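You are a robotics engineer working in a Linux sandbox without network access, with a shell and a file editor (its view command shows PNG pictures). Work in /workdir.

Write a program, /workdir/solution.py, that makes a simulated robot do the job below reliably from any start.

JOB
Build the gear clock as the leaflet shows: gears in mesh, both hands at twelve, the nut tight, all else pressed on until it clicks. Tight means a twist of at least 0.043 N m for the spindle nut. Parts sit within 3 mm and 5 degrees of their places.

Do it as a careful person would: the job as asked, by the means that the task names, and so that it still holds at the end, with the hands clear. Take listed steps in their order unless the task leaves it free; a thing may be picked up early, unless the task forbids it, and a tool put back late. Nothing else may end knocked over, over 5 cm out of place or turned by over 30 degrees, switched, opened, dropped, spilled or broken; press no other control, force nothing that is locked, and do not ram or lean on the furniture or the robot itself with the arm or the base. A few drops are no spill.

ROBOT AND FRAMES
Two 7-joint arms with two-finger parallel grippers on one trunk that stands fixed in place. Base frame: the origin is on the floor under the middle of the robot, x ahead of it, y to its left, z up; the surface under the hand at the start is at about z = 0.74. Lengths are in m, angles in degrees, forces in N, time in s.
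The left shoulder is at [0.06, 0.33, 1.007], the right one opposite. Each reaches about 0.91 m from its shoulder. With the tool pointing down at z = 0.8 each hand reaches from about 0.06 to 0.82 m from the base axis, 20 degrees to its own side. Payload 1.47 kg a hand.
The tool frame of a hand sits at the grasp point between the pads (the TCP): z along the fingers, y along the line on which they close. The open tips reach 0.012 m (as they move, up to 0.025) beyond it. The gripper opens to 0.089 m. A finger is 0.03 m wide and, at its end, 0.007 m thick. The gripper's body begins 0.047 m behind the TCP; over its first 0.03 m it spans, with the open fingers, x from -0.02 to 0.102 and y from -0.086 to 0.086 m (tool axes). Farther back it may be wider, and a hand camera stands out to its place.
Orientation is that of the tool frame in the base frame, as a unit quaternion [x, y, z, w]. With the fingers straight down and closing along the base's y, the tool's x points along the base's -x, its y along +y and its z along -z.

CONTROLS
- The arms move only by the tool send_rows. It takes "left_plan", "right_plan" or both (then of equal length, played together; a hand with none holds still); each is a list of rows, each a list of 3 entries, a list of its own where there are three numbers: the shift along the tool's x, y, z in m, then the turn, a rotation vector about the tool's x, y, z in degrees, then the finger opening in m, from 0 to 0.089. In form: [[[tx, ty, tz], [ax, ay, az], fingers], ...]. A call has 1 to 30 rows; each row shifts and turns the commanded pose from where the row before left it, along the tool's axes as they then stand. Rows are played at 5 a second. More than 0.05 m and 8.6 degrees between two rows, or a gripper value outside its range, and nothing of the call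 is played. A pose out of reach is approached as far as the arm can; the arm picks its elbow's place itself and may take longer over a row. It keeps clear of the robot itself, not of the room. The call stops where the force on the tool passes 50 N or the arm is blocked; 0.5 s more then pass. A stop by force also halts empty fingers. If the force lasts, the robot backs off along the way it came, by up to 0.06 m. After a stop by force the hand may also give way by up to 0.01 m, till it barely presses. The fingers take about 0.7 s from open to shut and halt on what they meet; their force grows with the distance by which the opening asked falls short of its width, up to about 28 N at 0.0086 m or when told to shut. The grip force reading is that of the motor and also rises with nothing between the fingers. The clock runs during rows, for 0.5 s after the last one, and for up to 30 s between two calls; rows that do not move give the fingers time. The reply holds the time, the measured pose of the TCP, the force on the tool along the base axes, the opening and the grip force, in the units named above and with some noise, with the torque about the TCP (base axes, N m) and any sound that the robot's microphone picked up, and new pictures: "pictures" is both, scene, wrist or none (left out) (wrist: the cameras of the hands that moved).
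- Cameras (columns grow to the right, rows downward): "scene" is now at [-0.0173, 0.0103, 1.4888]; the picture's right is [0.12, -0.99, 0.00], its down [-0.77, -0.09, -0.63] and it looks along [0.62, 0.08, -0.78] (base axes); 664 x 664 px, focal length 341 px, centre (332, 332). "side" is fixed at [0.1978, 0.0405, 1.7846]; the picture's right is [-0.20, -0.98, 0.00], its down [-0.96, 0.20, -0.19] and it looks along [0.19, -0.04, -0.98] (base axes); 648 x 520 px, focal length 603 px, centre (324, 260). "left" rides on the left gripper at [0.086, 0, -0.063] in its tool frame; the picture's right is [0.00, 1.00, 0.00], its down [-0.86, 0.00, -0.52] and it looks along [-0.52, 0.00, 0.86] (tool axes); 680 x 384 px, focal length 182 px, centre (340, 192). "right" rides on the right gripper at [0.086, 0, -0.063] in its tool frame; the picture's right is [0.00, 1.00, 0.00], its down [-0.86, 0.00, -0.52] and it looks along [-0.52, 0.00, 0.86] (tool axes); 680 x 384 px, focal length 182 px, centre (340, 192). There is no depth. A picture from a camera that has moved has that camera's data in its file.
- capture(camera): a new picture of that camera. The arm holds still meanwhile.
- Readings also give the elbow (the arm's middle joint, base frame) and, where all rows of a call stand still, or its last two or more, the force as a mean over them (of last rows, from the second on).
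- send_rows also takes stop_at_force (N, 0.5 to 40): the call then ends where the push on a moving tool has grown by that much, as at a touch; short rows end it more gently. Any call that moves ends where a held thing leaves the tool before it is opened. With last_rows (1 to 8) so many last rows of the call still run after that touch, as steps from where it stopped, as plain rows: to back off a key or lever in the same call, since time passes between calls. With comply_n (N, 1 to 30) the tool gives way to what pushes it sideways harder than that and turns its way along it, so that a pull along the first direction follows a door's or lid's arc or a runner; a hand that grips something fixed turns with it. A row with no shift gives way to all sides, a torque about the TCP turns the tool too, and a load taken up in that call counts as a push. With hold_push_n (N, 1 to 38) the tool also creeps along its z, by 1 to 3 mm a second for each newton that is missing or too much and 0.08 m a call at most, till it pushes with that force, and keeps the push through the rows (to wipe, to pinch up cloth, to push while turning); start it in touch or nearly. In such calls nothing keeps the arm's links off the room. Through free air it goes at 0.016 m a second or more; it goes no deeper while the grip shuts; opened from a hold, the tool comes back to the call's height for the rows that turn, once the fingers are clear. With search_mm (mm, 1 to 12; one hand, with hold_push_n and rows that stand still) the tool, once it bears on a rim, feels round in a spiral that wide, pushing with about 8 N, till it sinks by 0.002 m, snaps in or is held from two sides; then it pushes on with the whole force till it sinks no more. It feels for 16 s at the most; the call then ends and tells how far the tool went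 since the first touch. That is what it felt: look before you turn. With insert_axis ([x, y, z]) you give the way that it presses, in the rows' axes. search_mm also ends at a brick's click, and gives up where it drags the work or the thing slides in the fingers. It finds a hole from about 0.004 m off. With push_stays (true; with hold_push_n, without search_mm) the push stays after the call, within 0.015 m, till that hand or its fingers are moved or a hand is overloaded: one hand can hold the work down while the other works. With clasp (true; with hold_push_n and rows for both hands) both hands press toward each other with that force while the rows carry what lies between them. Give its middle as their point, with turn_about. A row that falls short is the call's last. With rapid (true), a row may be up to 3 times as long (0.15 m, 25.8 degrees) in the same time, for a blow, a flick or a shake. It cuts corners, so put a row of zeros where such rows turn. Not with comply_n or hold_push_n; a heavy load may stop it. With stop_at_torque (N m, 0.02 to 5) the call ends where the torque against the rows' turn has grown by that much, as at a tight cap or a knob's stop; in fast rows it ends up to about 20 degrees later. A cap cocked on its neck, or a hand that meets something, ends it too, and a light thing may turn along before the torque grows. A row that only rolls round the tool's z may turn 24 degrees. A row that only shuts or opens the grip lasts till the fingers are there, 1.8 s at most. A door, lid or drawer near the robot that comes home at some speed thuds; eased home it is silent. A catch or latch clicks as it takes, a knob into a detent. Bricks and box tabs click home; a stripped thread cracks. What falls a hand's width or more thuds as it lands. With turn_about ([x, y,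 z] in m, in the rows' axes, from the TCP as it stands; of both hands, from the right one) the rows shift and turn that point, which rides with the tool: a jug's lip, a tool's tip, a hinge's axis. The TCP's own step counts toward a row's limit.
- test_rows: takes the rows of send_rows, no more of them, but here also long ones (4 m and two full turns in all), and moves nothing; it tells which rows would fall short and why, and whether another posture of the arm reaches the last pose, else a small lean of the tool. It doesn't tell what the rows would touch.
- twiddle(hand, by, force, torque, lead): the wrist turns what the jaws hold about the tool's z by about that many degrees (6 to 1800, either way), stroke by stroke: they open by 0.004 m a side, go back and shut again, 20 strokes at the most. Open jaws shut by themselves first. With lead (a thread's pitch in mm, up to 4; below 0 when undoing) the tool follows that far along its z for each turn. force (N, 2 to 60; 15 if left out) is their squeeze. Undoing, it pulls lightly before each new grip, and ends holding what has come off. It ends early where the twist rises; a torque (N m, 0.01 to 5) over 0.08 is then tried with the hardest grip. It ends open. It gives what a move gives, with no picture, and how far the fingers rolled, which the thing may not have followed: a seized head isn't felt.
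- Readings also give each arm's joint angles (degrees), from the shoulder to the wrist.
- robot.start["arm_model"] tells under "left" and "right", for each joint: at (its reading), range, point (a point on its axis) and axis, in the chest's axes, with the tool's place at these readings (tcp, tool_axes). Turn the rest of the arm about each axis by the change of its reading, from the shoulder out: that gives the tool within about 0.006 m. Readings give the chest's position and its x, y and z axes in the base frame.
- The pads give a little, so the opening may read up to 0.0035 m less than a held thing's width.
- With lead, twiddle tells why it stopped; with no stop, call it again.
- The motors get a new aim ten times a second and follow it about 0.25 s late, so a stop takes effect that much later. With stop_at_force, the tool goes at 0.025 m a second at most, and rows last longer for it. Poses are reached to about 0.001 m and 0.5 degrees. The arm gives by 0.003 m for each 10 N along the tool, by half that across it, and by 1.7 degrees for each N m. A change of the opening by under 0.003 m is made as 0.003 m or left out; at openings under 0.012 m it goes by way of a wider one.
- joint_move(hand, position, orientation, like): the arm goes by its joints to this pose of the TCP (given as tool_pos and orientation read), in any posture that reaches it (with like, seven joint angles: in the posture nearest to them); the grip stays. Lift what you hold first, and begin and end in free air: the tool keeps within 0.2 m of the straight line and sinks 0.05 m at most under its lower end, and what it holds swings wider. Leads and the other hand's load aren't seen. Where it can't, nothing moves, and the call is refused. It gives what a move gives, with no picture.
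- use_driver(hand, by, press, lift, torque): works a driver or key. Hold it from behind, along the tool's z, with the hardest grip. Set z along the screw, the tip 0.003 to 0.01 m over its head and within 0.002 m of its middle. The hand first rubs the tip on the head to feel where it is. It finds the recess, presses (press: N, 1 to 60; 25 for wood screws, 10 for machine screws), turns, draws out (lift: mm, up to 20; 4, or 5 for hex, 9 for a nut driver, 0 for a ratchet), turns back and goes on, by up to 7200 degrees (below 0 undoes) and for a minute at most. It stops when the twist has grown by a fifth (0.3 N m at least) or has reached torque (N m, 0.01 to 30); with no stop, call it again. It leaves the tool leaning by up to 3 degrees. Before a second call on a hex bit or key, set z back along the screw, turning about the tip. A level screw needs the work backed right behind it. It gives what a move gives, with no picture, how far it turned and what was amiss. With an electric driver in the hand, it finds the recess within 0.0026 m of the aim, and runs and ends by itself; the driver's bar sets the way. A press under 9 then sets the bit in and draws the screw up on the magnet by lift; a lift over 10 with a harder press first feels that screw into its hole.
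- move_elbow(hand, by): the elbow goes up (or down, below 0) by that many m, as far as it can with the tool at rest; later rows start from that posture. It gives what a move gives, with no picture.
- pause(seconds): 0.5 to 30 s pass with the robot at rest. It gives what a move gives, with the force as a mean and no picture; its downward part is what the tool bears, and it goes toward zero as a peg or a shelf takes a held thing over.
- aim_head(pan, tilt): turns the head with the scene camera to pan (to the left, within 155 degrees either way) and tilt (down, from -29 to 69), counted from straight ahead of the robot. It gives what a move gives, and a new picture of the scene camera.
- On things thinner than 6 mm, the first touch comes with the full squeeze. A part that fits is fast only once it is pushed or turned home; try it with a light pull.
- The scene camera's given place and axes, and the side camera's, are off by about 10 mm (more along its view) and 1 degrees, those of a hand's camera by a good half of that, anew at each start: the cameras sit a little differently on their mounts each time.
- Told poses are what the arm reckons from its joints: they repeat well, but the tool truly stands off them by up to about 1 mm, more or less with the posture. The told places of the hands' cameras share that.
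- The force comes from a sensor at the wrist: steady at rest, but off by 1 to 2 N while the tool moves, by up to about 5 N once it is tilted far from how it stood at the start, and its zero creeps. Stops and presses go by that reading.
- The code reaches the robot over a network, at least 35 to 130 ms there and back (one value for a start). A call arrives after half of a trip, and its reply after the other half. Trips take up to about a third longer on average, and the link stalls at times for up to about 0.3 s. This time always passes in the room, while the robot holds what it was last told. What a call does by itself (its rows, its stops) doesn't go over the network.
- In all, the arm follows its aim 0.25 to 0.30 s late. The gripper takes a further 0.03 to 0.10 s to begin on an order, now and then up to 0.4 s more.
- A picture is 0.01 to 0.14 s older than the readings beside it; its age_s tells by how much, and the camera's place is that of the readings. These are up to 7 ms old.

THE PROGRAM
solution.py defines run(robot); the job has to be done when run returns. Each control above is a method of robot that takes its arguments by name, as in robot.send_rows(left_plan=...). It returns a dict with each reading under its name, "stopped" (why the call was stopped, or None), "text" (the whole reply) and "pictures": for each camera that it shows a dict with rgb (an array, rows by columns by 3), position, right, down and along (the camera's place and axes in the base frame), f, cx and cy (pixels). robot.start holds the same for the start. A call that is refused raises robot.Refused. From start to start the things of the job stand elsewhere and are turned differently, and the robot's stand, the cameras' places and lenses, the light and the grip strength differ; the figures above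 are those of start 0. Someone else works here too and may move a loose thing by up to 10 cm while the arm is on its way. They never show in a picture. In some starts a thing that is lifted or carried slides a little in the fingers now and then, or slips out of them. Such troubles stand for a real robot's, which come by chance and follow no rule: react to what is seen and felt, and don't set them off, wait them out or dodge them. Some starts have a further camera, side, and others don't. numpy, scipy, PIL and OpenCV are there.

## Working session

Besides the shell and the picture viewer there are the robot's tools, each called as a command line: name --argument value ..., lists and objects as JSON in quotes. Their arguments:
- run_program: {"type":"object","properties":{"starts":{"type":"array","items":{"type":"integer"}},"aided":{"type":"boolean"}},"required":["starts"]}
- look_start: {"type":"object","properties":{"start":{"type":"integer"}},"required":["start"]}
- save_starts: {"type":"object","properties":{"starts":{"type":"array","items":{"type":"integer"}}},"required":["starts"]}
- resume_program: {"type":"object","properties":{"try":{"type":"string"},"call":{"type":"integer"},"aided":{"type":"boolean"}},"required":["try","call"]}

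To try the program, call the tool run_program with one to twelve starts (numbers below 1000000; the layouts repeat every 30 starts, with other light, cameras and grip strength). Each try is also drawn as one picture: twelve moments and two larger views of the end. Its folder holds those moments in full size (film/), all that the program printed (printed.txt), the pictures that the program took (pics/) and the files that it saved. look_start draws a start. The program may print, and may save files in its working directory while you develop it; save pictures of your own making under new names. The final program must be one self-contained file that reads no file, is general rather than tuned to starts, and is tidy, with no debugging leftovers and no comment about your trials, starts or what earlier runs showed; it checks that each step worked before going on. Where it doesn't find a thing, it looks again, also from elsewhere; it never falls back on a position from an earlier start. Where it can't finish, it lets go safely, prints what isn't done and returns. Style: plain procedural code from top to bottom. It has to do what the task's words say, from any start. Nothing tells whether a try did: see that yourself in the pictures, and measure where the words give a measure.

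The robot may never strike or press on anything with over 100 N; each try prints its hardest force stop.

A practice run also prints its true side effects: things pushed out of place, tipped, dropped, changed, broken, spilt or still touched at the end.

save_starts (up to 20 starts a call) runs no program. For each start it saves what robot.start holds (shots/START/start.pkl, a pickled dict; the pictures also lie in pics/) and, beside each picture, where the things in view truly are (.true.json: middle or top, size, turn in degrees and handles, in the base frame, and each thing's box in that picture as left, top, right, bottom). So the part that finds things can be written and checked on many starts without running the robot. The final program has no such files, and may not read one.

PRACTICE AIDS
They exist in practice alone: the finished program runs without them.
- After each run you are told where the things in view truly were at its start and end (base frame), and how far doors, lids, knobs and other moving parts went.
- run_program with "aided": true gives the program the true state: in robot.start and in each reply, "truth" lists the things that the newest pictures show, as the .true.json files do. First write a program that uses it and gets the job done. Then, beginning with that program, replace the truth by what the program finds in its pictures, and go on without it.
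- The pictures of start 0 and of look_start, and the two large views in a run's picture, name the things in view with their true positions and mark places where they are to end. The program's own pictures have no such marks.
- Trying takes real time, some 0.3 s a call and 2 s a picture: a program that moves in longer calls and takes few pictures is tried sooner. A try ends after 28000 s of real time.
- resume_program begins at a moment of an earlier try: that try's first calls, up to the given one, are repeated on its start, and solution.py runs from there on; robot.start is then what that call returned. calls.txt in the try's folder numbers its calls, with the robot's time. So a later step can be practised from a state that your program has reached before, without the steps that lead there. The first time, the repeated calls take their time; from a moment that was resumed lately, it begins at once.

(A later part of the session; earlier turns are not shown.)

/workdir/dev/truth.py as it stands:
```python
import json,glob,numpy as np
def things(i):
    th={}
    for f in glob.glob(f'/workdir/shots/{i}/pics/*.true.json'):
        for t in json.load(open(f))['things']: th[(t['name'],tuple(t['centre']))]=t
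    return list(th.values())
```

```bash
cd /workdir && cat src/60_ready.py src/70_fetch.py
```

```text
# Getting ready

def rise(job, arm):
    if arm.aim[2] < job.plaque[2] + TRAVEL - 3:
        go(arm, with_height(arm.aim, job.plaque[2] + TRAVEL))


def travel(job, arm, point, yaw, height=TRAVEL):
    """Goes over a point by a way that clears everything. Tells if the tool got there."""
    rise(job, arm)
    return go(arm, with_height(point, job.plaque[2] + height), yaw)


def park_place(job, arm):
    return np.array([330, job.plaque[1] + 380 * arm.side, job.plaque[2] + 220])


def park(job, arm):
    place = park_place(job, arm)
    travel(job, arm, place, easy_yaw(arm, place), 220)


def use(job, arm):
    """Gives an arm the room to work."""
    if job.arm is not None and job.arm is not arm:
        park(job, job.arm)
    job.arm = arm
    return arm


def stretch(arm, *points):
    return max(apart(arm.shoulder, point) for point in points)


def handiest(job, *points):
    return min(job.arms, key=lambda arm: stretch(arm, *points))


def spot_with_head(job, picture):
    pose = spot_plaque(make_view(picture), with_height(np.array([500, 0]), job.plaque[2]), 300)
    if pose is not None:
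        job.plaque = pose
    return pose is not None


def search_with_head(job):
    """Looks for the plaque with the head's camera in several directions."""
    if job.arm is not None:
        park(job, job.arm)
    return any(spot_with_head(job, job.robot.aim_head(pan=pan, tilt=52)["pictures"]["scene"]) for pan in (0, 25, -25))


def track_plaque(job, view):
    """Updates the plaque's pose if a picture shows it about where it was."""
    pose = fit_plaque(view, job.plaque, [3, 3, 1, 1], [6, 4, 3, 2, 1.5, 1.5])
    if pose is not None:
        job.plaque = pose
    return pose is not None


def refind_plaque(job, arm):
    """Looks for a plaque that is no longer where it was."""
    log("REFIND plaque")  #dev
    for turn in (0, 40, 70):
        place = within_reach(arm, job.plaque, 640)
        travel(job, arm, place, easy_yaw(arm, place) + turn * arm.side, 150)
        pose = see_plaque(look(arm), job.plaque[:3], 1)
        if pose is not None:
            job.plaque = pose
            return True
        if turn:
            search_with_head(job)
    return False


def calibrate(job, arm):
    """Learns how the hand's camera sits on its mount, from pictures of the plaque and a touch on it."""
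    arm.opening, arm.mount, sightings = 89, np.zeros(6), []
    for x, y, height, yaw in ((0, 0, 150, 20), (-30, 60, 150, 70), (0, -50, 150, 120),
                              (-20, 50, 75, 120), (10, -40, 75, 70), (30, 40, 75, 20)):
        travel(job, arm, within_reach(arm, job.plaque[:3] + [x, y * arm.side, 0], 650), yaw * arm.side, height)
        view = look(arm)
        pose = see_plaque(view, job.plaque[:3], 8)
        if pose is not None:
            sightings.append((view, pose))
            job.plaque = np.r_[pose[:2], job.plaque[2], pose[3]]
    if len(sightings) < 5:
        return False
    plaque, _, agreed = fit_mount(sightings, job.plaque[2])
    if not agreed:
        return False
    spot = min((on_plaque(plaque, spot) for spot in BARE_SPOTS), key=lambda point: stretch(arm, point))
    arm.opening = 0
    travel(job, arm, spot, easy_yaw(arm, spot))
    lower(arm, plaque[2] + TIP + 10, 3, 3)
    touched = lower(arm, plaque[2] + TIP - 10, 3)
    level = arm.at[2] - TIP
    log("touch", touched, arm.at, level)  #dev
    rise(job, arm)
    if not touched:
        return False
    job.plaque, arm.mount, agreed = fit_mount(sightings, level)
    arm.white = tone_at(sightings[0][0], on_plaque(job.plaque, DIAL) + circles([22, 28], DIAL_HEIGHT))
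    log("RESULT", arm.name, job.plaque.tolist() + arm.mount.tolist() + arm.white.tolist())  #dev
    return agreed and track_plaque(job, look(arm))


def get_ready(job):
    seen = spot_with_head(job, job.robot.start["pictures"]["scene"])
    for arm in job.arms:
        unwind(arm, park_place(job, arm))
    if not seen and not search_with_head(job):
        return False
    for arm in reversed(job.arms):
        for _ in range(4):
            if calibrate(job, use(job, arm)):
                break
            search_with_head(job)
        else:
            return False
    return True


# Fetching a part

VIEWPOINTS = [(0, 270), (0, -270), (0, 60), (0, -60), (-90, 170), (-90, -170), (70, 220), (70, -220),
              (-70, 380), (-70, -380), (70, 390), (70, -390), (-120, 0)]
FINGERS = np.array([[x, side * y, 0] for x in (-15, -8, 0, 8, 15) for y in (0, 4, 8) for side in (-1, 1)], float)
FINGER_SIDES = np.array([[0, side, 0] for side in (-1, 1) * 15])


def seat_of(job, step, height=0.0):
    return on_plaque(job.plaque, step.spot, height)


def finger_prints(point, yaws, opening):
    """Points under the open fingers, for each of the yaws."""
    return placed(FINGERS + FINGER_SIDES * opening / 2, np.c_[np.tile(point[:3], (len(yaws), 1)), yaws])


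def turn_missing(job, step, yaw):
    """How far a part at this yaw has to turn: a hand to twelve, a gear into mesh with the gear before it."""
    if step.part.period == 360:
        return wrapped(job.plaque[3] + 90 - yaw)
    mate = step.mate
    if mate is None:
        return 0 * yaw
    way = bearing(step.spot - mate.spot)
    meshed = way + 180 + ((way - mate.yaw) / mate.part.period + 0.5) * step.part.period
    return wrapped(job.plaque[3] + meshed - yaw, step.part.period)


def loose_parts(job, arm, view, part, half):
    fitted = [(seat_of(job, step, step.home + step.part.height / 2), step.part.radius) for step in job.steps if step.done]
    return spot_parts(view, arm.white, job.plaque, part, arm.at, half, fitted)


def arm_for(job, point, seat):
    """The arm that reaches both a part and its seat, else the one that is nearer to the part."""
    arm = job.arm if stretch(job.arm, point, seat) < REACH - 40 else handiest(job, point, seat)
    return arm if stretch(arm, point, seat) < REACH else handiest(job, point)


def look_closely(job, step, pose):
    """Looks at a part from right over it, following it if it has moved. Returns the picture and the pose, or None."""
    for _ in range(3):
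        arm = use(job, arm_for(job, pose, seat_of(job, step)))
        arm.opening = step.part.width + 12
        place = within_reach(arm, pose, REACH + 15)
        travel(job, arm, place, easy_yaw(arm, place))
        view = look(arm)
        poses = loose_parts(job, arm, view, step.part, 110)
        if not poses:
            return None
        pose = min(poses, key=lambda found: apart(found, place))
        if apart(pose, place) < 20:
            return view, pose
    return None


def find_part(job, step):
    """Searches from one viewpoint after another, beginning where the last part was found."""
    for viewpoint in list(job.viewpoints):
        place = job.plaque[:3] + [*viewpoint, 0]
        arm = use(job, handiest(job, place))
        arm.opening = 89
        log("  survey", viewpoint, arm.name)  #dev
        travel(job, arm, within_reach(arm, place, 660), easy_yaw(arm, place), 140)
        poses = loose_parts(job, arm, look(arm), step.part, 150)
        seat = seat_of(job, step)
        for pose in sorted(poses[:4], key=lambda found: max(REACH, stretch(handiest(job, found, seat), found, seat))):
            sight = look_closely(job, step, pose)
            if sight is not None:
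                job.viewpoints.sort(key=lambda other: other != viewpoint)
                return sight
    return None


def grip_yaw(job, arm, step, view, pose, shunned):
    """A yaw at which the fingers have room beside a part and can give it its turn on the plaque."""
    yaws = yaw_choices(arm, pose)
    cost = busy(view, finger_prints(pose + [0, 0, 3, 0], yaws, arm.opening)).mean(1)
    cost += 0.002 * abs(yaws - easy_yaw(arm, pose))
    for yaw in shunned:
        cost += np.exp(-((yaws - yaw) / 25) ** 2)
    if step.part.period == 360:
        later = yaws + turn_missing(job, step, pose[3])
        cost += 0.02 * abs(later[:, None] - yaw_choices(arm, seat_of(job, step))[4:-4]).min(1)
    return yaws[cost.argmin()]


def in_hand(arm):
    """The pose of the held part."""
    yaw = yaw_of(arm.axes)
    return np.r_[arm.at + spin(yaw) @ arm.held[:3], yaw + arm.held[3]]


def note_hold(arm, pose):
    yaw = yaw_of(arm.axes)
    arm.held = np.r_[spin(-yaw) @ (pose[:3] - arm.at), pose[3] - yaw]


def tool_for(arm, point, yaw):
    """Where the TCP is when the held part's foot is at a point."""
    return point[:3] - spin(yaw) @ arm.held[:3]


def holds(arm, part):
    return abs(arm.gap - part.width) < 3


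def release(job, arm):
    set_fingers(arm, arm.gap + 7)
    arm.held = None
    rise(job, arm)


def grasp(job, arm, part, view, pose, yaw):
    """Feels for the ground beside a part, grips the part and lifts it. Tells if it is held."""
    if not travel(job, arm, pose, yaw):
        return False
    lower(arm, pose[2] + 25 + TIP, 4, 4)
    table = job.plaque[2] - TABLE_DEPTH
    lower(arm, table + part.ledge + TIP - 3, 3, 1.5)
    tips = arm.at[2] - TIP
    log("  felt", tips - pose[2], "yaw", yaw)  #dev
    if tips > pose[2] + part.tips + 1.5:
        rise(job, arm)
        return False
    if tips < table + part.ledge + 2.2:
        middle = at_level(view, pose[:3] + part.height / 2 * UP, table + part.height / 2)
        pose = np.r_[middle[:2], table, pose[3]]
    go(arm, pose[:3] + (part.tips + TIP) * UP)
    set_fingers(arm, 0)
    note_hold(arm, pose)
    log("  grip", arm.gap, arm.held, pose)  #dev
    arm.held[1], arm.source = 0, pose
    if not holds(arm, part):
        release(job, arm)
        return False
    rise(job, arm)
    return True


def put_down(job, arm, spot):
    """Sets the held part down at a free spot."""
    log("PUT DOWN", spot)  #dev
    yaws = yaw_choices(arm, spot)
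    yaw = yaws[abs(yaws - yaw_of(arm.axes)).argmin()]
    goal = tool_for(arm, spot, yaw)
    travel(job, arm, goal, yaw)
    if not lower(arm, goal[2] + 10, 4, 3):
        lower(arm, goal[2] - 10, 3)
    release(job, arm)


def hand_over_spot(job, arm, step, view):
    """Where to leave the held part for the other arm, or None if this arm is to fit it."""
    seat = seat_of(job, step)
    other = handiest(job, seat)
    if other is arm or stretch(arm, seat) < REACH:
        return None
    return free_spot(view, arm.source, step.part,
                     lambda grid: np.maximum(apart(grid, arm.shoulder), apart(grid, other.shoulder)) < REACH - 15)
```

```bash
cd /workdir && cat src/80_fit.py build.py dev/brief.sh dev/ed.py dev/crop.py dev/chk.py
```

```text
# Fitting a part

def seat_yaw(job, arm, step, cost=0):
    """A yaw over a seat at which the fingers clear the axles and a further cost, given per yaw, is low."""
    seat = seat_of(job, step)
    yaws = yaw_choices(arm, seat)
    axles = np.array([on_plaque(job.plaque, axle) for axle in AXLES if apart(axle, step.spot) > 1])
    room = apart(finger_prints(seat, yaws, step.part.width + 7)[:, :, None], axles).min((1, 2))
    return yaws[np.argmin(cost + 0.02 * abs(yaws - easy_yaw(arm, seat)) + np.clip(15 - room, 0, None))]


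def carry_over_pin(job, arm, step):
    """Carries the held part to just over its pin, turned as it has to sit. Tells if it is still held."""
    yaws = yaw_choices(arm, seat_of(job, step))
    cramped = np.minimum(np.arange(len(yaws)), np.arange(len(yaws))[::-1]) < 4
    yaw = seat_yaw(job, arm, step, abs(turn_missing(job, step, yaws + arm.held[3])) + 6 * cramped)
    goal = tool_for(arm, seat_of(job, step, step.pin + 4), yaw)
    if travel(job, arm, goal, yaw) and holds(arm, step.part):
        lower(arm, goal[2], 4, 3)
        play(arm, [(STILL, STILL)])
    return holds(arm, step.part) and apart(arm.at, goal) < 4


def line_up(job, arm, step):
    """Measures the held part against the plaque in one picture and turns it right.

    Returns the TCP's place with the part on the pin's top, or None if the part is lost or sits badly in the hand.
    """
    for _ in range(4):
        far = apart(in_hand(arm), seat_of(job, step)) > 6 or in_hand(arm)[2] > seat_of(job, step, step.pin + 15)[2]
        if far and not carry_over_pin(job, arm, step):
            return None
        view = look(arm)
        if not track_plaque(job, view):
            if not refind_plaque(job, arm):
                return None
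            continue
        pose, score = fit_part(view, step.part, in_hand(arm), 5, 20)
        log("  held", spin(-yaw_of(arm.axes)) @ (pose - in_hand(arm))[:3], pose[3] - in_hand(arm)[3], "score", score, "off", (pose[:3] - seat_of(job, step))[:2], turn_missing(job, step, pose[3]))  #dev
        if score < 0.25:
            return None
        note_hold(arm, pose)
        if apart(pose, seat_of(job, step)) <= 6:
            yaws = yaw_choices(arm, pose)
            yaw = np.clip(yaw_of(arm.axes) + turn_missing(job, step, pose[3]), yaws.min() - 6, yaws.max() + 6)
            go(arm, tool_for(arm, seat_of(job, step, step.pin + 2), yaw), yaw)
            return tool_for(arm, seat_of(job, step, step.pin), yaw_of(arm.axes))
    return None


def put_on_pin(job, arm, step):
    """Lowers the held part onto its pin, trying beside the aim while it lands on the pin's top. Tells if it went on."""
    arm.clicked = False
    for radius in (0.8, 1.3, 1.9):
        top = line_up(job, arm, step)
        if top is None:
            return False
        for shift in [STILL] + [radius * spin(yaw_of(arm.axes) + angle)[:, 0] for angle in (0, 180, 60, 240, 120, 300)]:
            centre_on(arm, top + shift)
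            bottom = top[2] - step.pin + step.home - 2
            lower(arm, bottom, 3.5)
            sunk = top[2] - arm.at[2]
            log("  sunk", sunk, "foot", step.pin - sunk, "xy err", (arm.at - top)[:2], "shift", shift[:2])  #dev
            if not holds(arm, step.part):
                return False
            if sunk > (1.7 if step.part.fit == "screw" else 3):
                if step.part.fit != "screw" and step.pin - sunk > step.home + 2.5:
                    lower(arm, bottom, 7)
                    log("  pushed on: foot", step.pin - top[2] + arm.at[2])  #dev
                release(job, arm)
                return True
            go(arm, arm.aim + 3 * UP)
            if sunk < -1.2:
                arm.held[2] += sunk - 0.7
                break
    return False


def look_at_seat(job, arm, step, turn=0):
    """A picture from over a seat that also updates the plaque's pose, or None."""
    arm.opening = 60
    for _ in range(2):
        seat = seat_of(job, step)
        yaws = yaw_choices(arm, seat)
        travel(job, arm, seat, np.clip(seat_yaw(job, arm, step) + turn * arm.side, yaws.min(), yaws.max()))
        view = look(arm)
        if track_plaque(job, view):
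            return view
        if not refind_plaque(job, arm):
            break
    return None


def press(job, arm, step, force):
    """Presses on a part's top with the fingertips, either side of a pin that stands out. Returns its foot's height."""
    arm.opening = 9 if step.part.period else 0
    top = seat_of(job, step, step.home + step.part.height + TIP)
    over = with_height(top, max(top[2] + 7, job.plaque[2] + step.pin + TIP + 3))
    if apart(arm.at, top) > 3:
        travel(job, arm, top, seat_yaw(job, arm, step))
    if arm.at[2] > over[2] and not lower(arm, over[2], 3, 3):
        centre_on(arm, top)
    lower(arm, top[2] - 4 - 0.35 * force, force)
    log("  press", force, "foot", step.home + arm.at[2] - top[2], "gap", arm.gap, arm.clicked)  #dev
    return step.home + arm.at[2] - top[2]


def see_on_pin(job, arm, step):
    """The height of a gear's or hand's foot on its pin and the turn that it lacks, or None if it isn't there."""
    part = step.part
    for turn in (0, 35, 70):
        view = look_at_seat(job, arm, step, turn)
        if view is None:
            break
        poses = np.array([np.r_[seat_of(job, step, height), yaw] for height in np.arange(-1, 12, 1.5) + step.home
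                          for yaw in np.arange(0, part.period, 3)])
        pose = poses[edge_scores(view, part.outline, poses, 0.7).argmax()]
        pose, score = fit_part(view, part, pose, 0, 0)
        log("  seen", score, pose[:3] - seat_of(job, step), "lacks", turn_missing(job, step, pose[3]))  #dev
        if score > 0.3:
            step.yaw = pose[3] - job.plaque[3]
            return pose[2] - job.plaque[2], turn_missing(job, step, pose[3])
    return None


def turn_on_pin(job, arm, step, foot, turn):
    """Grips a part on its pin, turns it and lets it down."""
    log("TURN on pin", turn)  #dev
    yaws = yaw_choices(arm, seat_of(job, step))
    turn = np.clip(turn, -np.ptp(yaws), np.ptp(yaws))
    yaw = seat_yaw(job, arm, step, abs((yaws + turn)[:, None] - yaws).min(1))
    goal = seat_of(job, step, foot + step.part.tips + TIP)
    arm.opening = step.part.width + 8
    travel(job, arm, goal, yaw)
    lower(arm, goal[2], 4, 2)
    centre_on(arm, goal)
    set_fingers(arm, 0)
    glide(arm, arm.aim, facing(yaw + turn), turn_step=4)
    lower(arm, arm.aim[2] - foot + step.home - 2, 3.5)
    release(job, arm)


def settle(job, arm, step):
    """Checks by touch and sight that a part sits on its pin as it should, and turns it there if not."""
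    if not step.part.period:
        return look_at_seat(job, arm, step) is not None and press(job, arm, step, 3) > step.home - 3.5
    for wiggle in (0, 4, -4, 8, -8, 0):
        seen = see_on_pin(job, arm, step)
        if seen is None:
            return False
        foot, turn = seen
        if step.part.fit == "mesh":
            foot, turn = press(job, arm, step, 3), turn + wiggle
            if abs(foot - step.home) < 1.4:
                return True
        elif abs(turn) < 2:
            return True
        turn_on_pin(job, arm, step, max(foot, step.home), turn)
    return False


def click_on(job, arm, step):
    """Presses a part harder and harder until it clicks."""
    for force in (12, 20, 28, 36):
        if not arm.clicked:
            press(job, arm, step, force)
    rise(job, arm)
    return arm.clicked


def twist_home(arm, last_yaw, zero):
    """Turns the held nut on in small steps while its twist rises. Tells if it is tight."""
    for count in range(12):
        if yaw_of(arm.aim_axes) < last_yaw:
            break
        glide(arm, arm.aim, facing(yaw_of(arm.aim_axes) - 2.5), rest=2)
        log("   twist", arm.twist - zero, arm.gap)  #dev
        if arm.twist - zero > 0.065:
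            return True
        if count > 4 and arm.twist - zero < 0.015:
            break
    return False


def tighten(job, arm, step):
    """Screws the nut down stroke by stroke. Tells if it is down and tight."""
    resists = False
    for stroke in range(45):
        if stroke % 8 == 0 and look_at_seat(job, arm, step) is None:
            return False
        arm.opening = step.part.width + 9
        grip = seat_of(job, step, step.home + 3.5 + TIP)
        yaws = yaw_choices(arm, grip)
        if stroke % 8 == 0:
            travel(job, arm, grip, yaws.max())
            lower(arm, grip[2], 4, 2)
        glide(arm, grip, facing(yaws.max()), turn_step=8.5, rest=2)
        centre_on(arm, grip)
        zero = arm.twist
        set_fingers(arm, 0)
        log("  stroke", stroke, "gap", arm.gap, "zero", zero, arm.twist, (arm.at - grip))  #dev
        if not holds(arm, step.part):
            release(job, arm)
            return False
        if resists and twist_home(arm, yaws.min(), zero):
            release(job, arm)
            return press(job, arm, step, 4) < step.home + 1.5
        resists = not glide(arm, arm.aim, facing(yaws.min()), turn_step=7, stop_at_torque=0.04)
        if resists: log("   resists", arm.twist - zero, yaw_of(arm.axes), arm.stopped)  #dev
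        set_fingers(arm, step.part.width + 9)
    return False


def at_twelve(job, arm, step):
    seen = see_on_pin(job, arm, step)
    return seen is not None and abs(seen[1]) < 4.5


def fasten(job, arm, step):
    if step.part.fit == "screw":
        return tighten(job, arm, step)
    if step.part.fit == "click":
        return click_on(job, arm, step) and (not step.part.period or at_twelve(job, arm, step))
    return True


def do_step(job, step):
    """Fetches a part and fits it, beginning anew when it is missed or lost."""
    shunned = []
    for _ in range(8):
        sight = find_part(job, step)
        if sight is None:
            return False
        arm, (view, pose) = job.arm, sight
        yaw = grip_yaw(job, arm, step, view, pose, shunned)
        if not grasp(job, arm, step.part, view, pose, yaw):
            log("GRASP failed")  #dev
            shunned = shunned[-1:] + [yaw]
            continue
        spot = hand_over_spot(job, arm, step, view)
        if spot is None and put_on_pin(job, arm, step):
            if settle(job, arm, step):
                return fasten(job, arm, step)
            log("SETTLE failed")  #dev
        elif holds(arm, step.part):
            put_down(job, arm, arm.source if spot is None else spot)
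        else:
            log("LOST", arm.gap)  #dev
            release(job, arm)
    return False


def run(robot):
    job = SimpleNamespace(robot=robot, arms=[make_arm(robot, "left", 1), make_arm(robot, "right", -1)], arm=None,
                          plaque=np.array([500.0, 0, 759, 0]), steps=leaflet_steps(), viewpoints=list(VIEWPOINTS))
    try:
        if get_ready(job):
            for step in job.steps:
                log("=====", step.name, "call", CALLS[0])  #dev
                step.done = do_step(job, step)
                if not step.done:
                    break
    except robot.Refused as refusal:
        print("The robot refused a move:", refusal)
    if job.arm is not None:
        if job.arm.held is not None:
            put_down(job, job.arm, job.arm.source)
        park(job, job.arm)
    missing = [step.name for step in job.steps if not step.done]
    print("Not done: " + ", ".join(missing) if missing else "The clock is built.")
import sys,glob
fs=sorted(glob.glob('/workdir/src/*.py'))
final='final' in sys.argv
t=''
for f in fs:
    t+=open(f).read()
    if f.endswith('10_head.py') and not final: t+=open('/workdir/dev/log.py').read()
if final: t=''.join(l for l in t.splitlines(True) if not l.rstrip().endswith('#dev'))
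else:
    t+='\n\n_run=run\ndef run(robot):\n    import traceback\n    try: _run(Counted(robot))\n    except Exception: log(traceback.format_exc()); raise\n'
    for a in sys.argv[1:]: t+=open(a).read()
open('/workdir/solution.py','w').write(t); compile(t,'s','exec'); print(len(t.splitlines()),'lines')
#!/bin/bash
sed -n '/=====/,$p' /workdir/runs/$1/log.txt | grep -v "^spot\|\[pic\|^  at\|  plaque\|spotted\|^ *File\|rejected" | sed -e 's/stopped in row.*asked.*/(stop)/' | cut -c1-150
def sub(f,*pairs):
    s=open(f).read()
    for a,b in pairs:
        assert a in s,(f,a)
        s=s.replace(a,b)
    open(f,'w').write(s)
def between(f,a,b,new):
    s=open(f).read(); i=s.index(a); j=s.index(b,i) if b else len(s)
    open(f,'w').write(s[:i]+new+s[j:])
import sys,cv2,numpy as np,glob
from pics import picfile
# crop.py run x0,y0,x1,y1 scale cols n1 n2 ...
run=sys.argv[1]; x0,y0,x1,y1=map(int,sys.argv[2].split(',')); sc=float(sys.argv[3]); cols=int(sys.argv[4]); ims=[]
for n in sys.argv[5:]:
    r=run
    if ':' in n: r,n=n.split(':')
    f=picfile(r,n)
    im=cv2.resize(cv2.imread(f)[y0:y1,x0:x1],None,fx=sc,fy=sc,interpolation=cv2.INTER_CUBIC); cv2.putText(im,n,(4,16),0,.6,(0,0,255),2); ims.append(im)
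while len(ims)%cols: ims.append(ims[0]*0)
cv2.imwrite('/workdir/dev/a.png',np.vstack([np.hstack(ims[i:i+cols]) for i in range(0,len(ims),cols)]))
import sys,re; sys.path.insert(0,'/workdir/dev')
for f in ('10_head','15_parts','20_pictures','30_plaque','40_find'): exec(open(f'/workdir/src/{f}.py').read())
from data import *
from pics import picfile
np.set_printoptions(suppress=True, linewidth=220, precision=2)
def log(*a): print(*a)
def result(run,h):
    l=[l for l in open(f'/workdir/runs/{run}/log.txt') if l.startswith('RESULT '+h)][-1]
    return np.array(eval(l[l.index('['):]))
def getview(run,n):
    f=picfile(run,n); h=f[:-4].split('_')[-1]; r=result(run,h)
    v=make_view(load(f),r[4:10]); t=open(f'/workdir/runs/{run}/log.txt').read()
    m=re.search(r'\[pic %d \w+\]\n  at (\[.*\])'%int(n),t)
    if m:
        a=eval(m.group(1).replace('np.float64','')); hide_fingers(v,np.array(a[:3]),spin(a[3])@DOWN,a[4]); v['at']=np.array(a)
    v['white']=r[10:]; v['plaque']=r[:4]
    return v
def overlay(v,items,box=(200,90,480,290),sc=2.3,mask=True):
    x0,y0,x1,y1=box
    im=np.clip(v['rgb'],0,255)[:,:,::-1].copy()
    if mask: im[v['shown']<.5]+=[0,40,0]
    im=cv2.resize(np.clip(im[y0:y1,x0:x1],0,255).astype('u1'),None,fx=sc,fy=sc,interpolation=cv2.INTER_CUBIC)
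    for o,p in items:
        for q in drawn(v,o,np.array(p,float))[1]: cv2.circle(im,tuple(((q-[x0,y0]+.5)*sc).astype(int).tolist()),1,(0,0,255),-1)
    return im
def sheet(ims,cols):
    while len(ims)%cols: ims.append(ims[0]*0)
    cv2.imwrite('/workdir/dev/a.png',np.vstack([np.hstack(ims[i:i+cols]) for i in range(0,len(ims),cols)]))
```

```bash
cd /workdir && cat dev/log.py dev/pics.py dev/data.py; ls runs runs/014_start32; tail -25 runs/014_start32/calls.txt | cut -c1-260; dev/brief.sh 014_start32 | tail -60
```

```text
np.set_printoptions(suppress=True, linewidth=220, precision=2)
CALLS=[0]
def log(*a):
    with open('log.txt', 'a') as f: print(*[round(float(x), 2) if isinstance(x, (float, np.floating)) else x for x in a], file=f)
class Counted:
    def __init__(s,r): s.r=r; s.start=r.start; s.Refused=r.Refused
    def __getattr__(s,n):
        def f(**k):
            CALLS[0]+=1
            r=getattr(s.r,n)(**k)
            if n=='capture': log('  [pic',CALLS[0],k['camera']+']')
            return r
        return f
import glob,re
def picfile(run,n):
    """file of the picture that the log names [pic n ...]"""
    tags=re.findall(r'\[pic (\d+) (\w+)\]',open(f'/workdir/runs/{run}/log.txt').read())
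    cam=[c for k,c in tags if int(k)==int(n)][0]; same=[int(k) for k,c in tags if c==cam]
    fs=sorted((f for f in glob.glob(f'/workdir/runs/{run}/pics/*_{cam}.png') if '/000_' not in f),key=lambda f:int(f.split('/')[-1].split('_')[0]))
    return fs[same.index(int(n))]
import json,glob,pickle,cv2,numpy as np,sys
sys.path.insert(0,'/workdir/dev')
from truth import things
def load(f):
    p=json.load(open(f[:-4]+'.json')); p['rgb']=cv2.imread(f)[:,:,::-1].copy(); return p
def yaw(t): return [v for k,v in t.items() if 'turn' in k or 'yaw' in k][0]
def sp(d): c,s=np.cos(np.radians(d)),np.sin(np.radians(d)); return np.array([[c,-s],[s,c]])
def layout(i):
    """list of (kind, x, y, yaw) and the plaque"""
    T=things(i%30); out=[]
    for t in T:
        n=t['name']; c=1000*np.array(t['centre'][:2])
        if 'plaque' in n: pl=np.r_[c,759,yaw(t)]; continue
        k='cap' if 'cap' in n else 'pearl' if 'pearl' in n else n.split()[0]
        out.append((k,*c,yaw(t)))
    cr=[o for o in out if o[0]=='cream']
    if cr:
        c=np.array(cr[0][1:3]); R=sp(cr[0][3]+97)
        for k,p in (('teal',(406.5,-253.7)),('hour',(485.6,-150.55)),('minute',(479.2,-202.2)),('nut',(475.2,-256.1))):
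            out.append((k,*(c+R@(np.array(p)-(413.4,-196.2))),cr[0][3]+90))
    return out,pl
runs:
003_start0
004_start0
005_start0
006_start0
007_start0
008_start0
009_start0
010_start0
011_start11
011_start24
012_start0
013_start31
014_start32

runs/014_start32:
calls.txt
film
film.png
log.txt
pics
printed.txt
solution.py
374 577.0 s send_rows
375 577.1 s capture
376 578.1 s send_rows
377 580.0 s send_rows
378 581.1 s send_rows
379 582.2 s send_rows
380 583.9 s send_rows
381 584.9 s send_rows
382 585.9 s send_rows
383 587.0 s send_rows
384 588.0 s send_rows
385 589.0 s send_rows
386 591.8 s send_rows
387 593.1 s send_rows
388 594.3 s send_rows
389 595.3 s send_rows
390 595.4 s capture
391 598.1 s send_rows
392 600.2 s send_rows
393 603.0 s send_rows
394 606.8 s send_rows
395 610.8 s send_rows
396 612.0 s send_rows
397 613.3 s send_rows
398 616.9 s send_rows
  sunk -1.29 foot 21.59 xy err [ 0.64 -0.75] shift [0. 0.]
  held [ 1.41 -0.25 -0.  ] 0.0 score 0.62 off [ 1.65 -0.83] -0.0
  sunk 5.07 foot 15.23 xy err [ 0.65 -0.03] shift [0. 0.]
   !! snap None
  press 3 foot 16.45 gap 0.0 True
===== cap call 215
  survey (0, 270) left
  felt 0.19 yaw 41.69
  grip 12.7 [  0.01   0.13 -27.39 -42.05] [538.62 377.7  745.21   0.  ]
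  held [-0.73  1.03 -0.  ] 0.0 score 0.56 off [-1.53  1.52] -0.0
  sunk 3.26 foot 17.04 xy err [-0.23  0.42] shift [0. 0.]
  press 3 foot 16.49 gap 0.0 False
   !! snap (stop)
  press 12 foot 15.39 gap 0.0 True
===== cap call 244
  survey (0, 270) left
  felt 0.63 yaw 55.03
  grip 12.7 [ -0.99   0.71 -27.53 -55.03] [446.75 377.69 745.07   0.  ]
  held [-0.73  0.27 -0.  ] 0.0 score 0.25 off [-1.37  0.49] -0.0
PUT DOWN [446.75 377.69 745.07   0.  ]
  survey (0, 270) left
  felt 0.32 yaw 37.04
  grip 12.7 [ -0.63   0.49 -27.32 -36.83] [447.   377.81 745.28   0.  ]
  held [-0.63  0.51 -0.  ] 0.0 score 0.32 off [-0.84  0.13] -0.0
  sunk 3.28 foot 17.02 xy err [-0.24  0.03] shift [0. 0.]
  press 3 foot 16.56 gap 0.0 False
   !! snap (stop)
  press 12 foot 15.26 gap 0.0 True
===== cap call 288
  survey (0, 270) left
  felt 0.39 yaw 44.98
  grip 12.7 [  0.05  -0.03 -27.59 -45.03] [400.85 377.81 745.11   0.  ]
  held [ 5.35 -0.49  0.  ] 0.0 score 0.19 off [ 5.65 -0.17] -0.0
PUT DOWN [400.85 377.81 745.11   0.  ]
  survey (0, 270) left
  felt 0.25 yaw 38.94
  grip 12.7 [  0.07   0.44 -27.45 -38.68] [401.88 377.69 745.35   0.  ]
  held [ 4.32 -0.7  -0.  ] 0.0 score 0.21 off [ 5.57 -0.7 ] -0.0
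PUT DOWN [401.88 377.69 745.35   0.  ]
  survey (0, 270) left
  felt 0.47 yaw 56.9
  grip 12.7 [ -0.44   0.35 -27.57 -56.82] [401.77 377.42 745.23   0.  ]
  held [ 0.38  0.5  -0.  ] 0.0 score 0.26 off [1.06 0.6 ] -0.0
  sunk 3.51 foot 16.79 xy err [ 0.16 -0.1 ] shift [0. 0.]
   !! snap None
  press 3 foot 16.54 gap 0.0 True
===== pearl call 358
  survey (0, 270) left
  survey (0, -270) right
  felt 0.87 yaw -19.26
  grip 12.0 [ -0.59   0.41 -28.07  19.34] [ 402.28 -246.32  745.03    0.  ]
  held [-0.24  0.71 -0.  ] 0.0 score 0.38 off [0.29 1.05] 0.0
  sunk -0.19 foot 7.99 xy err [0.19 0.15] shift [0. 0.]
  sunk -0.99 foot 8.79 xy err [ 1.29 -0.45] shift [ 0.8  -0.02]
  sunk 3.71 foot 4.09 xy err [-0.51  0.55] shift [-0.8   0.02]
  press 3 foot 5.44 gap 0.0 False
  press 12 foot 5.24 gap 0.0 False
  press 20 foot 5.24 gap 0.0 False
  press 28 foot 4.04 gap 0.0 False
  press 36 foot 4.04 gap 0.0 False
```

View /workdir/start0/pics/000_side.png

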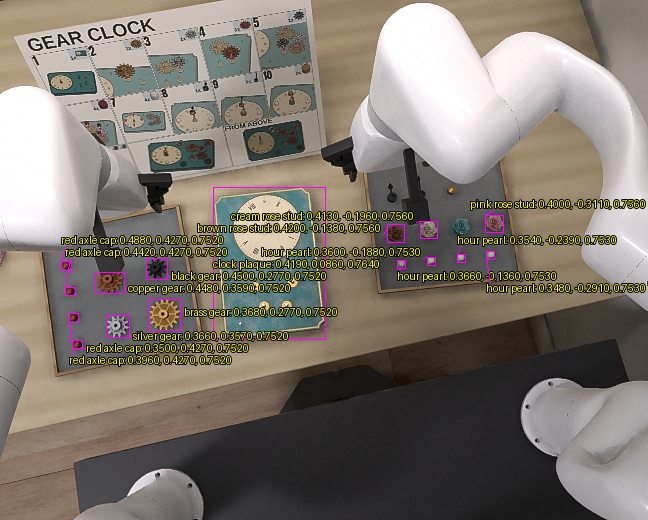

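```bash
cd /workdir && cat > dev/x_pearl.py <<'EOF'

def run(robot):
    r=robot.start
    def show(tag,r):
        print(tag,'z',round(1000*r['right_tool_pos'][2],2),'F',r['right_force'],'heard',r.get('heard'),'stop',r.get('stopped'))
    show('start',r)
    for force,depth in ((3,12),(12,8),(20,8),(28,8),(36,8)):
        r=robot.send_rows(right_plan=[[[0,0,0.001],[0,0,0],0.0]]*depth,stop_at_force=force)
        show(force,r)
        if force==12: print(r['text'])
        r=robot.send_rows(right_plan=[[[0,0,0],[0,0,0],0.0]]*2)
        show('  rest',r)
    r=robot.send_rows(right_plan=[[[0,0,-0.02],[0,0,0],0.0]]*2); show('up',r)
    r=robot.send_rows(right_plan=[[[0,0,0],[0,0,0],0.06]]*3,pictures='wrist'); show('up',r)
EOF
python3 build.py dev/x_pearl.py; sed -n 1,60p runs/014_start32/printed.txt; grep -n "RESULT" runs/014_start32/log.txt
```

```text
1211 lines
Not done: pearl, pearl, pearl, pearl, hour hand, minute hand, nut, cream rose, pink rose, brown rose, teal rose
35:RESULT right [483.27586283456003, 8.517379877739925, 757.4000381739885, 260.0330212628391, 1.9006325738759982, -3.517435741036072, 4.028796839784444, -0.24017550056761716, 0.4853050276313987, -0.5203571371814801, 0.02456045150756836, -0.08261966705322266, 5.287450790405273]
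66:RESULT left [483.3399711735439, 8.508642356543604, 757.2001114816563, 260.0106185950887, 0.592538178663257, -1.6265422459655499, 10.023620532929188, 0.1242761967694559, -0.06818238943070673, 0.22201174933656212, 0.014586448669433594, -0.07000970840454102, 5.398463726043701]
```

resume_program --try "014_start32" --call 392

```text
start 32: the program ran to its end; ended at 618 s after 12 calls; force stops 1, the hardest at 52 N; side effects: none; picture: runs/015_start32/film.png
truly, at the start (base frame, m): clock plaque middle [0.483, 0.008, 0.764], turned -100.0 degrees; brass gear middle [0.418, 0.227, 0.752], turned 22.0 degrees; silver gear middle [0.416, 0.307, 0.752], turned -13.0 degrees; copper gear middle [0.498, 0.309, 0.752], turned 8.0 degrees; black gear middle [0.5, 0.227, 0.752], turned -20.0 degrees; red axle cap middle [0.4, 0.377, 0.752], turned -90.0 degrees; red axle cap middle [0.446, 0.377, 0.752], turned -90.0 degrees; red axle cap middle [0.492, 0.377, 0.752], turned -90.0 degrees; red axle cap middle [0.538, 0.377, 0.752], turned -90.0 degrees; hour pearl middle [0.402, -0.195, 0.753], turned -90.0 degrees; hour pearl middle [0.402, -0.247, 0.753], turned -90.0 degrees; hour pearl middle [0.402, -0.299, 0.753], turned -90.0 degrees; hour pearl middle [0.402, -0.351, 0.753], turned -90.0 degrees; cream rose stud middle [0.456, -0.249, 0.756], turned -90.0 degrees; pink rose stud middle [0.456, -0.365, 0.756], turned -90.0 degrees; brown rose stud middle [0.456, -0.191, 0.756], turned -90.0 degrees
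truly, at the end (base frame, m): clock plaque middle [0.483, 0.008, 0.764], turned -100.0 degrees; brass gear middle [0.513, -0.04, 0.766], turned 1.0 degrees; silver gear middle [0.492, -0.076, 0.766], turned -100.0 degrees; copper gear middle [0.455, -0.066, 0.766], turned -25.0 degrees; black gear middle [0.449, -0.03, 0.766], turned -31.0 degrees; red axle cap middle [0.449, -0.03, 0.78], turned -175.0 degrees; red axle cap middle [0.455, -0.065, 0.779], turned -155.0 degrees; red axle cap middle [0.513, -0.04, 0.78], turned -120.0 degrees; red axle cap middle [0.492, -0.075, 0.779], turned -133.0 degrees; hour pearl middle [0.402, -0.195, 0.753], turned -90.0 degrees; hour pearl middle [0.543, 0.056, 0.769], turned -68.0 degrees; hour pearl middle [0.402, -0.299, 0.753], turned -90.0 degrees; hour pearl middle [0.402, -0.351, 0.753], turned -90.0 degrees; cream rose stud middle [0.456, -0.249, 0.756], turned -90.0 degrees; pink rose stud middle [0.456, -0.365, 0.756], turned -90.0 degrees; brown rose stud middle [0.456, -0.191, 0.756], turned -90.0 degrees
start z 800.8 F [0.0, -0.2, 0.7] heard None stop stopped in row 8 (right hand): the force on the tool changed by as much as was asked; the commanded pose now lies on the row's line, as far along as the tool got
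3 z 800.8 F [0.2, -0.4, 0.7] heard None stop stopped in row 4 (right hand): the force on the tool changed by as much as was asked; the commanded pose now lies on the row's line, as far along as the tool got
  rest z 800.8 F [0.0, -0.1, 0.1] heard None stop None
12 z 799.8 F [-1.2, -1.7, 9.9] heard None stop None
clock: 604.8
left_tool_pos: [0.3303, 0.388, 0.9782]
left_orientation: [-0.44, 0.898, 0.0, 0.001]
left_force: [0.7, -0.9, -0.1]
left_moment: [0.12, 0.11, -0.02]
left_finger_gap: 0.0887
left_finger_force: 0.0
left_joint angles: [-17.1, -40.2, 4.1, 149.4, 2.8, 70.7, -142.7]
left_elbow: [-0.0819, 0.283, 1.265]
right_tool_pos: [0.5449, 0.0575, 0.7998]
right_orientation: [0.009, 1.0, 0.003, 0.003]
right_force: [-1.2, -1.7, 9.9]
right_moment: [0.0, 0.08, 0.0]
right_finger_gap: 0.0
right_finger_force: 22.4
right_joint angles: [19.1, 42.6, 25.1, 88.4, -20.9, 53.4, -128.0]
right_elbow: [0.2731, -0.233, 1.1901]
right joints allow a turn about the tool's z of: [340.0, -60.0]
chest position: [-0.0002, -0.0, 1.0069]
chest axes: [[1.0, 0.0, 0.0002], [0.0, 1.0, 0.0001], [-0.0002, -0.0001, 1.0]]
head pan, tilt: [1.7, 55.4]
  rest z 799.8 F [-1.1, -1.8, 9.7] heard None stop None
20 z 799.5 F [-6.4, -6.9, 23.4] heard None stop None
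  rest z 799.7 F [-6.6, -6.9, 23.1] heard None stop None
28 z 799.6 F [-11.3, -10.8, 35.7] heard None stop None
  rest z 799.6 F [-11.4, -10.5, 35.7] heard None stop None
36 z 800.3 F [-1.9, -2.0, 5.0] heard None stop stopped in row 8 (right hand): the force on the tool passed its limit at 52 N (the readings are from after the stop); the commanded pose is now the measured one
  rest z 800.4 F [-1.6, -1.5, 4.2] heard None stop None
up z 838.1 F [-0.3, -0.2, -0.3] heard None stop None
up z 838.6 F [0.0, -0.1, -0.2] heard None stop None
```

```bash
cd /workdir && ls runs/015_start32 runs/015_start32/pics runs/015_start32/film runs/006_start0; cat runs/006_start0/printed.txt | cut -c1-220 | head -80
```

```text
runs/006_start0:
calls.txt
film
film.png
log.pkl
log.txt
pics
printed.txt
solution.py

runs/015_start32:
calls.txt
film
film.png
pics
printed.txt
solution.py

runs/015_start32/film:
00_0s.png
01_26s.png
02_54s.png
03_91s.png
04_118s.png
05_152s.png
06_187s.png
07_238s.png
08_296s.png
09_408s.png
10_508s.png
11_618s.png

runs/015_start32/pics:
452_right.json
452_right.png
```

```bash
cd /workdir && cat runs/006_start0/log.txt | cut -c1-200 | head -90; python3 -c "
import cv2
im=cv2.imread('runs/015_start32/pics/452_right.png'); print(im.shape)
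cv2.imwrite('dev/a.png',cv2.resize(im[100:300,220:460],None,fx=4,fy=4,interpolation=cv2.INTER_CUBIC))"
```

```text
===== brass
at [368.2 278.7 776.8] e [-0.7  0.5  0.2] [ 0.3 -0.1  0. ] t 6.7 F [-0.2, -0.1, -0.2] M -0.01 gap 27.6 0.1  
grip [369.3 278.8 777. ] e [0.4 0.6 0.4] [ 0.2 -0.2  0. ] t 7.9 F [0.0, 0.1, -0.1] M 0.0 gap 15.7 27.1  
lift [368.5 278.3 826.7] e [-0.4  0.1  0.1] [ 0.3 -0.1  0. ] t 9.1 F [0.0, 0.0, -0.8] M -0.01 gap 15.7 28.0  
hover [374.4  54.6 816.5] e [-0.3  0.6  0.5] [ 0.  -0.1  0. ] t 12.3 F [0.2, -0.1, -0.5] M 0.0 gap 15.7 28.0  
brass plaque [419.57  87.12 759.58 174.04] 314 held shift [0.82 1.16 0.  ] yaw -0.8 -0.5 0.7 corr [ 0.02 -1.47]
  align err [-0.38 -0.07]
lower 4 [375.   53.2 790.6] e [0. 0. 0.] [ 0.  -0.1  0. ] t 17.0 F [1.1, 0.2, 0.3] M -0.01 gap 15.7 27.8 stopped in row 13 (left hand): the force on the tool changed by as much as was asked; the comma
     bottom at 0.0
lower 15 [375.2  53.1 790.3] e [ 0.2 -0.1  5.7] [0.  0.  0.1] t 18.8 F [-3.7, 4.2, 13.5] M 0.03 gap 15.7 28.7  
     bottom at -0.3
open [375.   53.3 790.3] e [0.  0.1 5.7] [0. 0. 0.] t 20.8 F [0.3, -0.2, -0.1] M -0.01 gap 23.4 0.0  
===== silver
at [366.3 357.7 777.2] e [-0.5 -0.7  0.6] [0. 0. 0.] t 26.6 F [0.0, -0.3, 0.1] M -0.01 gap 27.6 0.0  
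grip [366.3 357.7 777.3] e [-0.5 -0.7  0.7] [0. 0. 0.] t 27.9 F [0.1, 0.5, 0.4] M 0.0 gap 16.1 28.3  
lift [366.4 357.5 827.1] e [-0.4 -0.9  0.5] [0. 0. 0.] t 29.1 F [0.0, -0.4, -0.6] M -0.01 gap 16.1 27.8  
hover [335.5  71.3 817.5] e [-1.  -0.2  0.6] [-0.1 -0.   0. ] t 32.7 F [0.0, 0.0, -0.3] M 0.0 gap 16.1 27.6  
silver plaque [419.65  86.87 759.32 174.03] 287 held shift [0.69 0.53 0.  ] yaw 19.3 19.322178912247857 0.56 corr [ 0.77 -0.87]
  align err [-0.53  0.13]
  align err [0.67 0.33]
  align err [-0.43  0.13]
lower 4 [336.7  70.8 791. ] e [0. 0. 0.] [-0.1 -0.   0. ] t 40.3 F [-0.3, -0.3, -0.3] M 0.0 gap 16.1 27.8 stopped in row 13 (left hand): the force on the tool changed by as much as was asked; the comm
     bottom at 0.4
lower 15 [336.9  70.6 790.8] e [0. 0. 0.] [-0.1 -0.   0. ] t 42.4 F [-0.2, -0.2, -0.4] M 0.01 gap 16.1 28.4 stopped in row 6 (left hand): the force on the tool changed by as much as was asked; the com
     bottom at 0.2
open [336.9  70.6 790.7] e [ 0.   0.  -0.1] [-0.1 -0.   0. ] t 43.6 F [-0.2, -0.2, -0.2] M 0.0 gap 24.1 0.0  
===== copper
at [448.9 359.9 777.1] e [-0.3  0.2  0.5] [0.1 0.1 0. ] t 49.4 F [-0.1, -0.1, -0.5] M 0.01 gap 28.0 0.0  
grip [448.9 360.  777.2] e [-0.3  0.3  0.6] [0.2 0.1 0. ] t 50.6 F [0.0, 0.2, -0.2] M 0.01 gap 14.7 28.1  
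lift [448.9 359.8 827.4] e [-0.3  0.1  0.8] [0.2 0.1 0. ] t 51.9 F [0.0, 0.0, -0.6] M 0.0 gap 14.7 27.6  
hover [343.  109.2 817. ] e [-1.3  0.2  0.5] [ 0.1 -0.2  0. ] t 55.3 F [0.0, -0.4, -0.8] M 0.0 gap 14.7 27.8  
copper plaque [419.67  86.84 759.62 174.01] 254 held shift [0.95 0.67 0.  ] yaw 10.1 10.294425627877189 0.77 corr [ 0.9  -1.28]
  align err [-0.7  -0.18]
  align err [-0.8  -0.18]
  align err [0.4  0.02]
lower 4 [344.2 108.4 809.4] e [0. 0. 0.] [ 0.2 -0.3  0.1] t 60.1 F [2.3, 1.6, -1.1] M 0.0 gap 14.7 27.8 stopped in row 4 (left hand): the force on the tool changed by as much as was asked; the command
     bottom at 18.6
lower 15 [344.3 108.4 804.8] e [0.1 0.  1.4] [ 0.3 -0.3  0.1] t 61.9 F [2.1, 3.0, 0.7] M 0.0 gap 14.7 28.2  
     bottom at 14.0
open [343.6 107.1 803.8] e [-0.6 -1.3  0.4] [0.2 0.3 0.1] t 63.1 F [0.3, 0.5, 0.2] M -0.01 gap 24.1 0.0  
===== black
at [451.3 277.3 777.2] e [-0.3 -1.   0.6] [ 0.   0.  -0.2] t 68.7 F [0.0, 0.2, -0.2] M 0.01 gap 28.0 0.0  
grip [451.2 277.4 777.2] e [-0.4 -0.9  0.6] [ 0.   0.  -0.2] t 69.9 F [-0.1, 0.2, -0.1] M 0.01 gap 16.1 27.7  
lift [451.  277.6 827.1] e [-0.6 -0.7  0.5] [ 0.   0.  -0.2] t 71.1 F [0.0, 0.0, -0.4] M -0.01 gap 16.1 27.8  
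hover [379.  116.5 817.3] e [-1.1 -0.6  0.5] [ 0.1  0.2 -0.2] t 73.9 F [0.1, -0.1, -0.1] M 0.0 gap 15.7 28.3  
black plaque [419.53  86.86 759.16 173.95] 268 held shift [-0.01  0.11  0.  ] yaw -4.1 1.7083468747771349 0.62 corr [1.02 0.57]
  align err [-0.18  0.57]
  align err [ 0.02 -0.53]
  align err [ 0.02 -0.53]
lower 4 [380.4 116.6 790.9] e [0. 0. 0.] [ 0.1  0.2 -0.2] t 81.6 F [0.4, -0.1, 0.2] M 0.0 gap 15.7 27.7 stopped in row 13 (left hand): the force on the tool changed by as much as was asked; the comman
     bottom at 0.5
lower 15 [381.1 116.7 790.1] e [0.7 0.1 5.2] [ 0.1  0.2 -0.1] t 83.5 F [-4.0, 3.6, 12.3] M 0.06 gap 15.7 28.1  
     bottom at -0.3
open [381.  116.8 790. ] e [0.6 0.2 5.1] [ 0.1  0.4 -0.2] t 85.1 F [0.4, 0.2, -0.1] M -0.01 gap 24.5 0.1  
===== cap
at [350.8 427.7 772.9] e [-0.1  0.1 -0.2] [ 0.1 -0.1 -0.2] t 90.9 F [-0.1, 0.1, -0.3] M 0.0 gap 24.5 0.0  
grip [350.8 427.7 773. ] e [-0.1  0.1 -0.1] [ 0.1 -0.1 -0.1] t 92.1 F [0.1, 0.0, -0.3] M 0.0 gap 12.9 27.6  
lift [350.7 427.9 823.5] e [-0.2  0.3  0.4] [ 0.1 -0.1 -0.1] t 93.3 F [0.0, 0.2, -0.5] M 0.0 gap 12.9 28.2  
hover [373.   53.2 812.4] e [-0.9  0.1  0.2] [ 0.1 -0.1 -0.2] t 97.3 F [0.1, 0.0, -0.5] M -0.01 gap 12.9 27.6  
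cap plaque [419.69  86.88 759.48 174.04] 246 held shift [ 0.69  0.56 -0.  ] yaw 0.0 0.0 0.92 corr [ 0.75 -0.94]
  align err [-0.85 -0.14]
  align err [ 0.65 -0.04]
  align err [-0.75 -0.14]
lower 3 [373.8  52.6 801.6] e [0. 0. 0.] [ 0.2  0.1 -0.2] t 104.1 F [0.8, 0.7, 0.3] M 0.0 gap 12.9 28.3 stopped in row 9 (left hand): the force on the tool changed by as much as was asked; the command
     bottom at 15.1
lower 8 [374.   52.5 801.5] e [0. 0. 0.] [ 0.2  0.1 -0.2] t 105.9 F [-0.3, 1.0, 1.1] M 0.01 gap 12.9 28.5 stopped in row 6 (left hand): the force on the tool changed by as much as was asked; the comma
     bottom at 15.0
lower 15 [373.9  52.9 800.3] e [0. 0. 0.] [ 0.1 -0.1 -0.2] t 107.8 F [0.3, 0.1, 0.0] M 0.0 gap 12.9 27.5 stopped in row 7 (left hand): the force on the tool changed by as much as was asked; the comman
     bottom at 13.8
lower 25 [374.1  52.6 797.5] e [ 0.2 -0.3  9.2] [ 0.3 -0.1 -0.1] t 110.9 F [-5.4, 8.8, 20.0] M -0.01 gap 12.9 28.0  
     bottom at 11.0
open [374.1  52.7 797.5] e [ 0.2 -0.2  9.2] [ 0.1  0.  -0.2] t 112.5 F [0.1, -0.1, -0.3] M 0.0 gap 20.6 0.1  
===== cap
at [396.7 428.2 773.9] e [-0.2 -0.8  0.8] [ 0.1 -0.1 -0.2] t 118.7 F [0.2, 0.0, 0.0] M 0.0 gap 24.8 0.0  
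grip [396.7 428.2 773.9] e [-0.2 -0.8  0.8] [ 0.1 -0.1 -0.2] t 119.9 F [0.2, 0.0, -0.1] M 0.0 gap 12.9 27.7  
lift [396.2 427.8 824. ] e [-0.7 -1.2  0.9] [ 0.1 -0.1 -0.2] t 121.2 F [0.2, 0.1, -0.1] M 0.0 gap 12.9 28.1  
hover [336.8  70.3 813.7] e [-0.2 -1.3  0.3] [ 0.1 -0.1 -0.2] t 125.0 F [0.1, 0.0, 0.0] M 0.0 gap 12.9 28.0  
cap plaque [419.5   86.69 759.54 174.06] 246 held shift [0.64 0.77 0.  ] yaw 0.0 0.0 0.85 corr [-0.12  0.07]
  align err [0.38 0.57]
  align err [0.38 0.57]
  align err [-0.52 -0.93]
lower 3 [337.3  70.4 802.4] e [0. 0. 0.] [ 0.1 -0.1 -0.2] t 131.9 F [-0.1, 0.1, 0.9] M 0.0 gap 12.9 28.0 stopped in row 9 (left hand): the force on the tool changed by as much as was asked; the comman
     bottom at 15.0
lower 8 [337.4  70.4 802.4] e [0. 0. 0.] [ 0.1 -0.1 -0.2] t 133.6 F [-0.1, 0.3, 1.2] M -0.01 gap 12.9 27.5 stopped in row 6 (left hand): the force on the tool changed by as much as was asked; the comm
     bottom at 15.0
lower 15 [337.4  70.9 801.2] e [0. 0. 0.] [ 0.1 -0.1 -0.2] t 135.5 F [0.2, 0.0, 0.3] M -0.01 gap 12.9 28.1 stopped in row 7 (left hand): the force on the tool changed by as much as was asked; the comm
     bottom at 13.8
lower 25 [337.4  70.8 797.3] e [ 0.  -0.1  8.1] [ 0.3  0.1 -0.1] t 138.5 F [-6.4, 8.4, 20.5] M -0.02 gap 12.9 28.5  
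     bottom at 9.9
open [337.4  70.9 797.3] e [0.  0.  8.1] [ 0.3  0.1 -0.1] t 140.6 F [0.3, -0.1, -0.5] M 0.0 gap 20.6 0.0  
(384, 680, 3)
```

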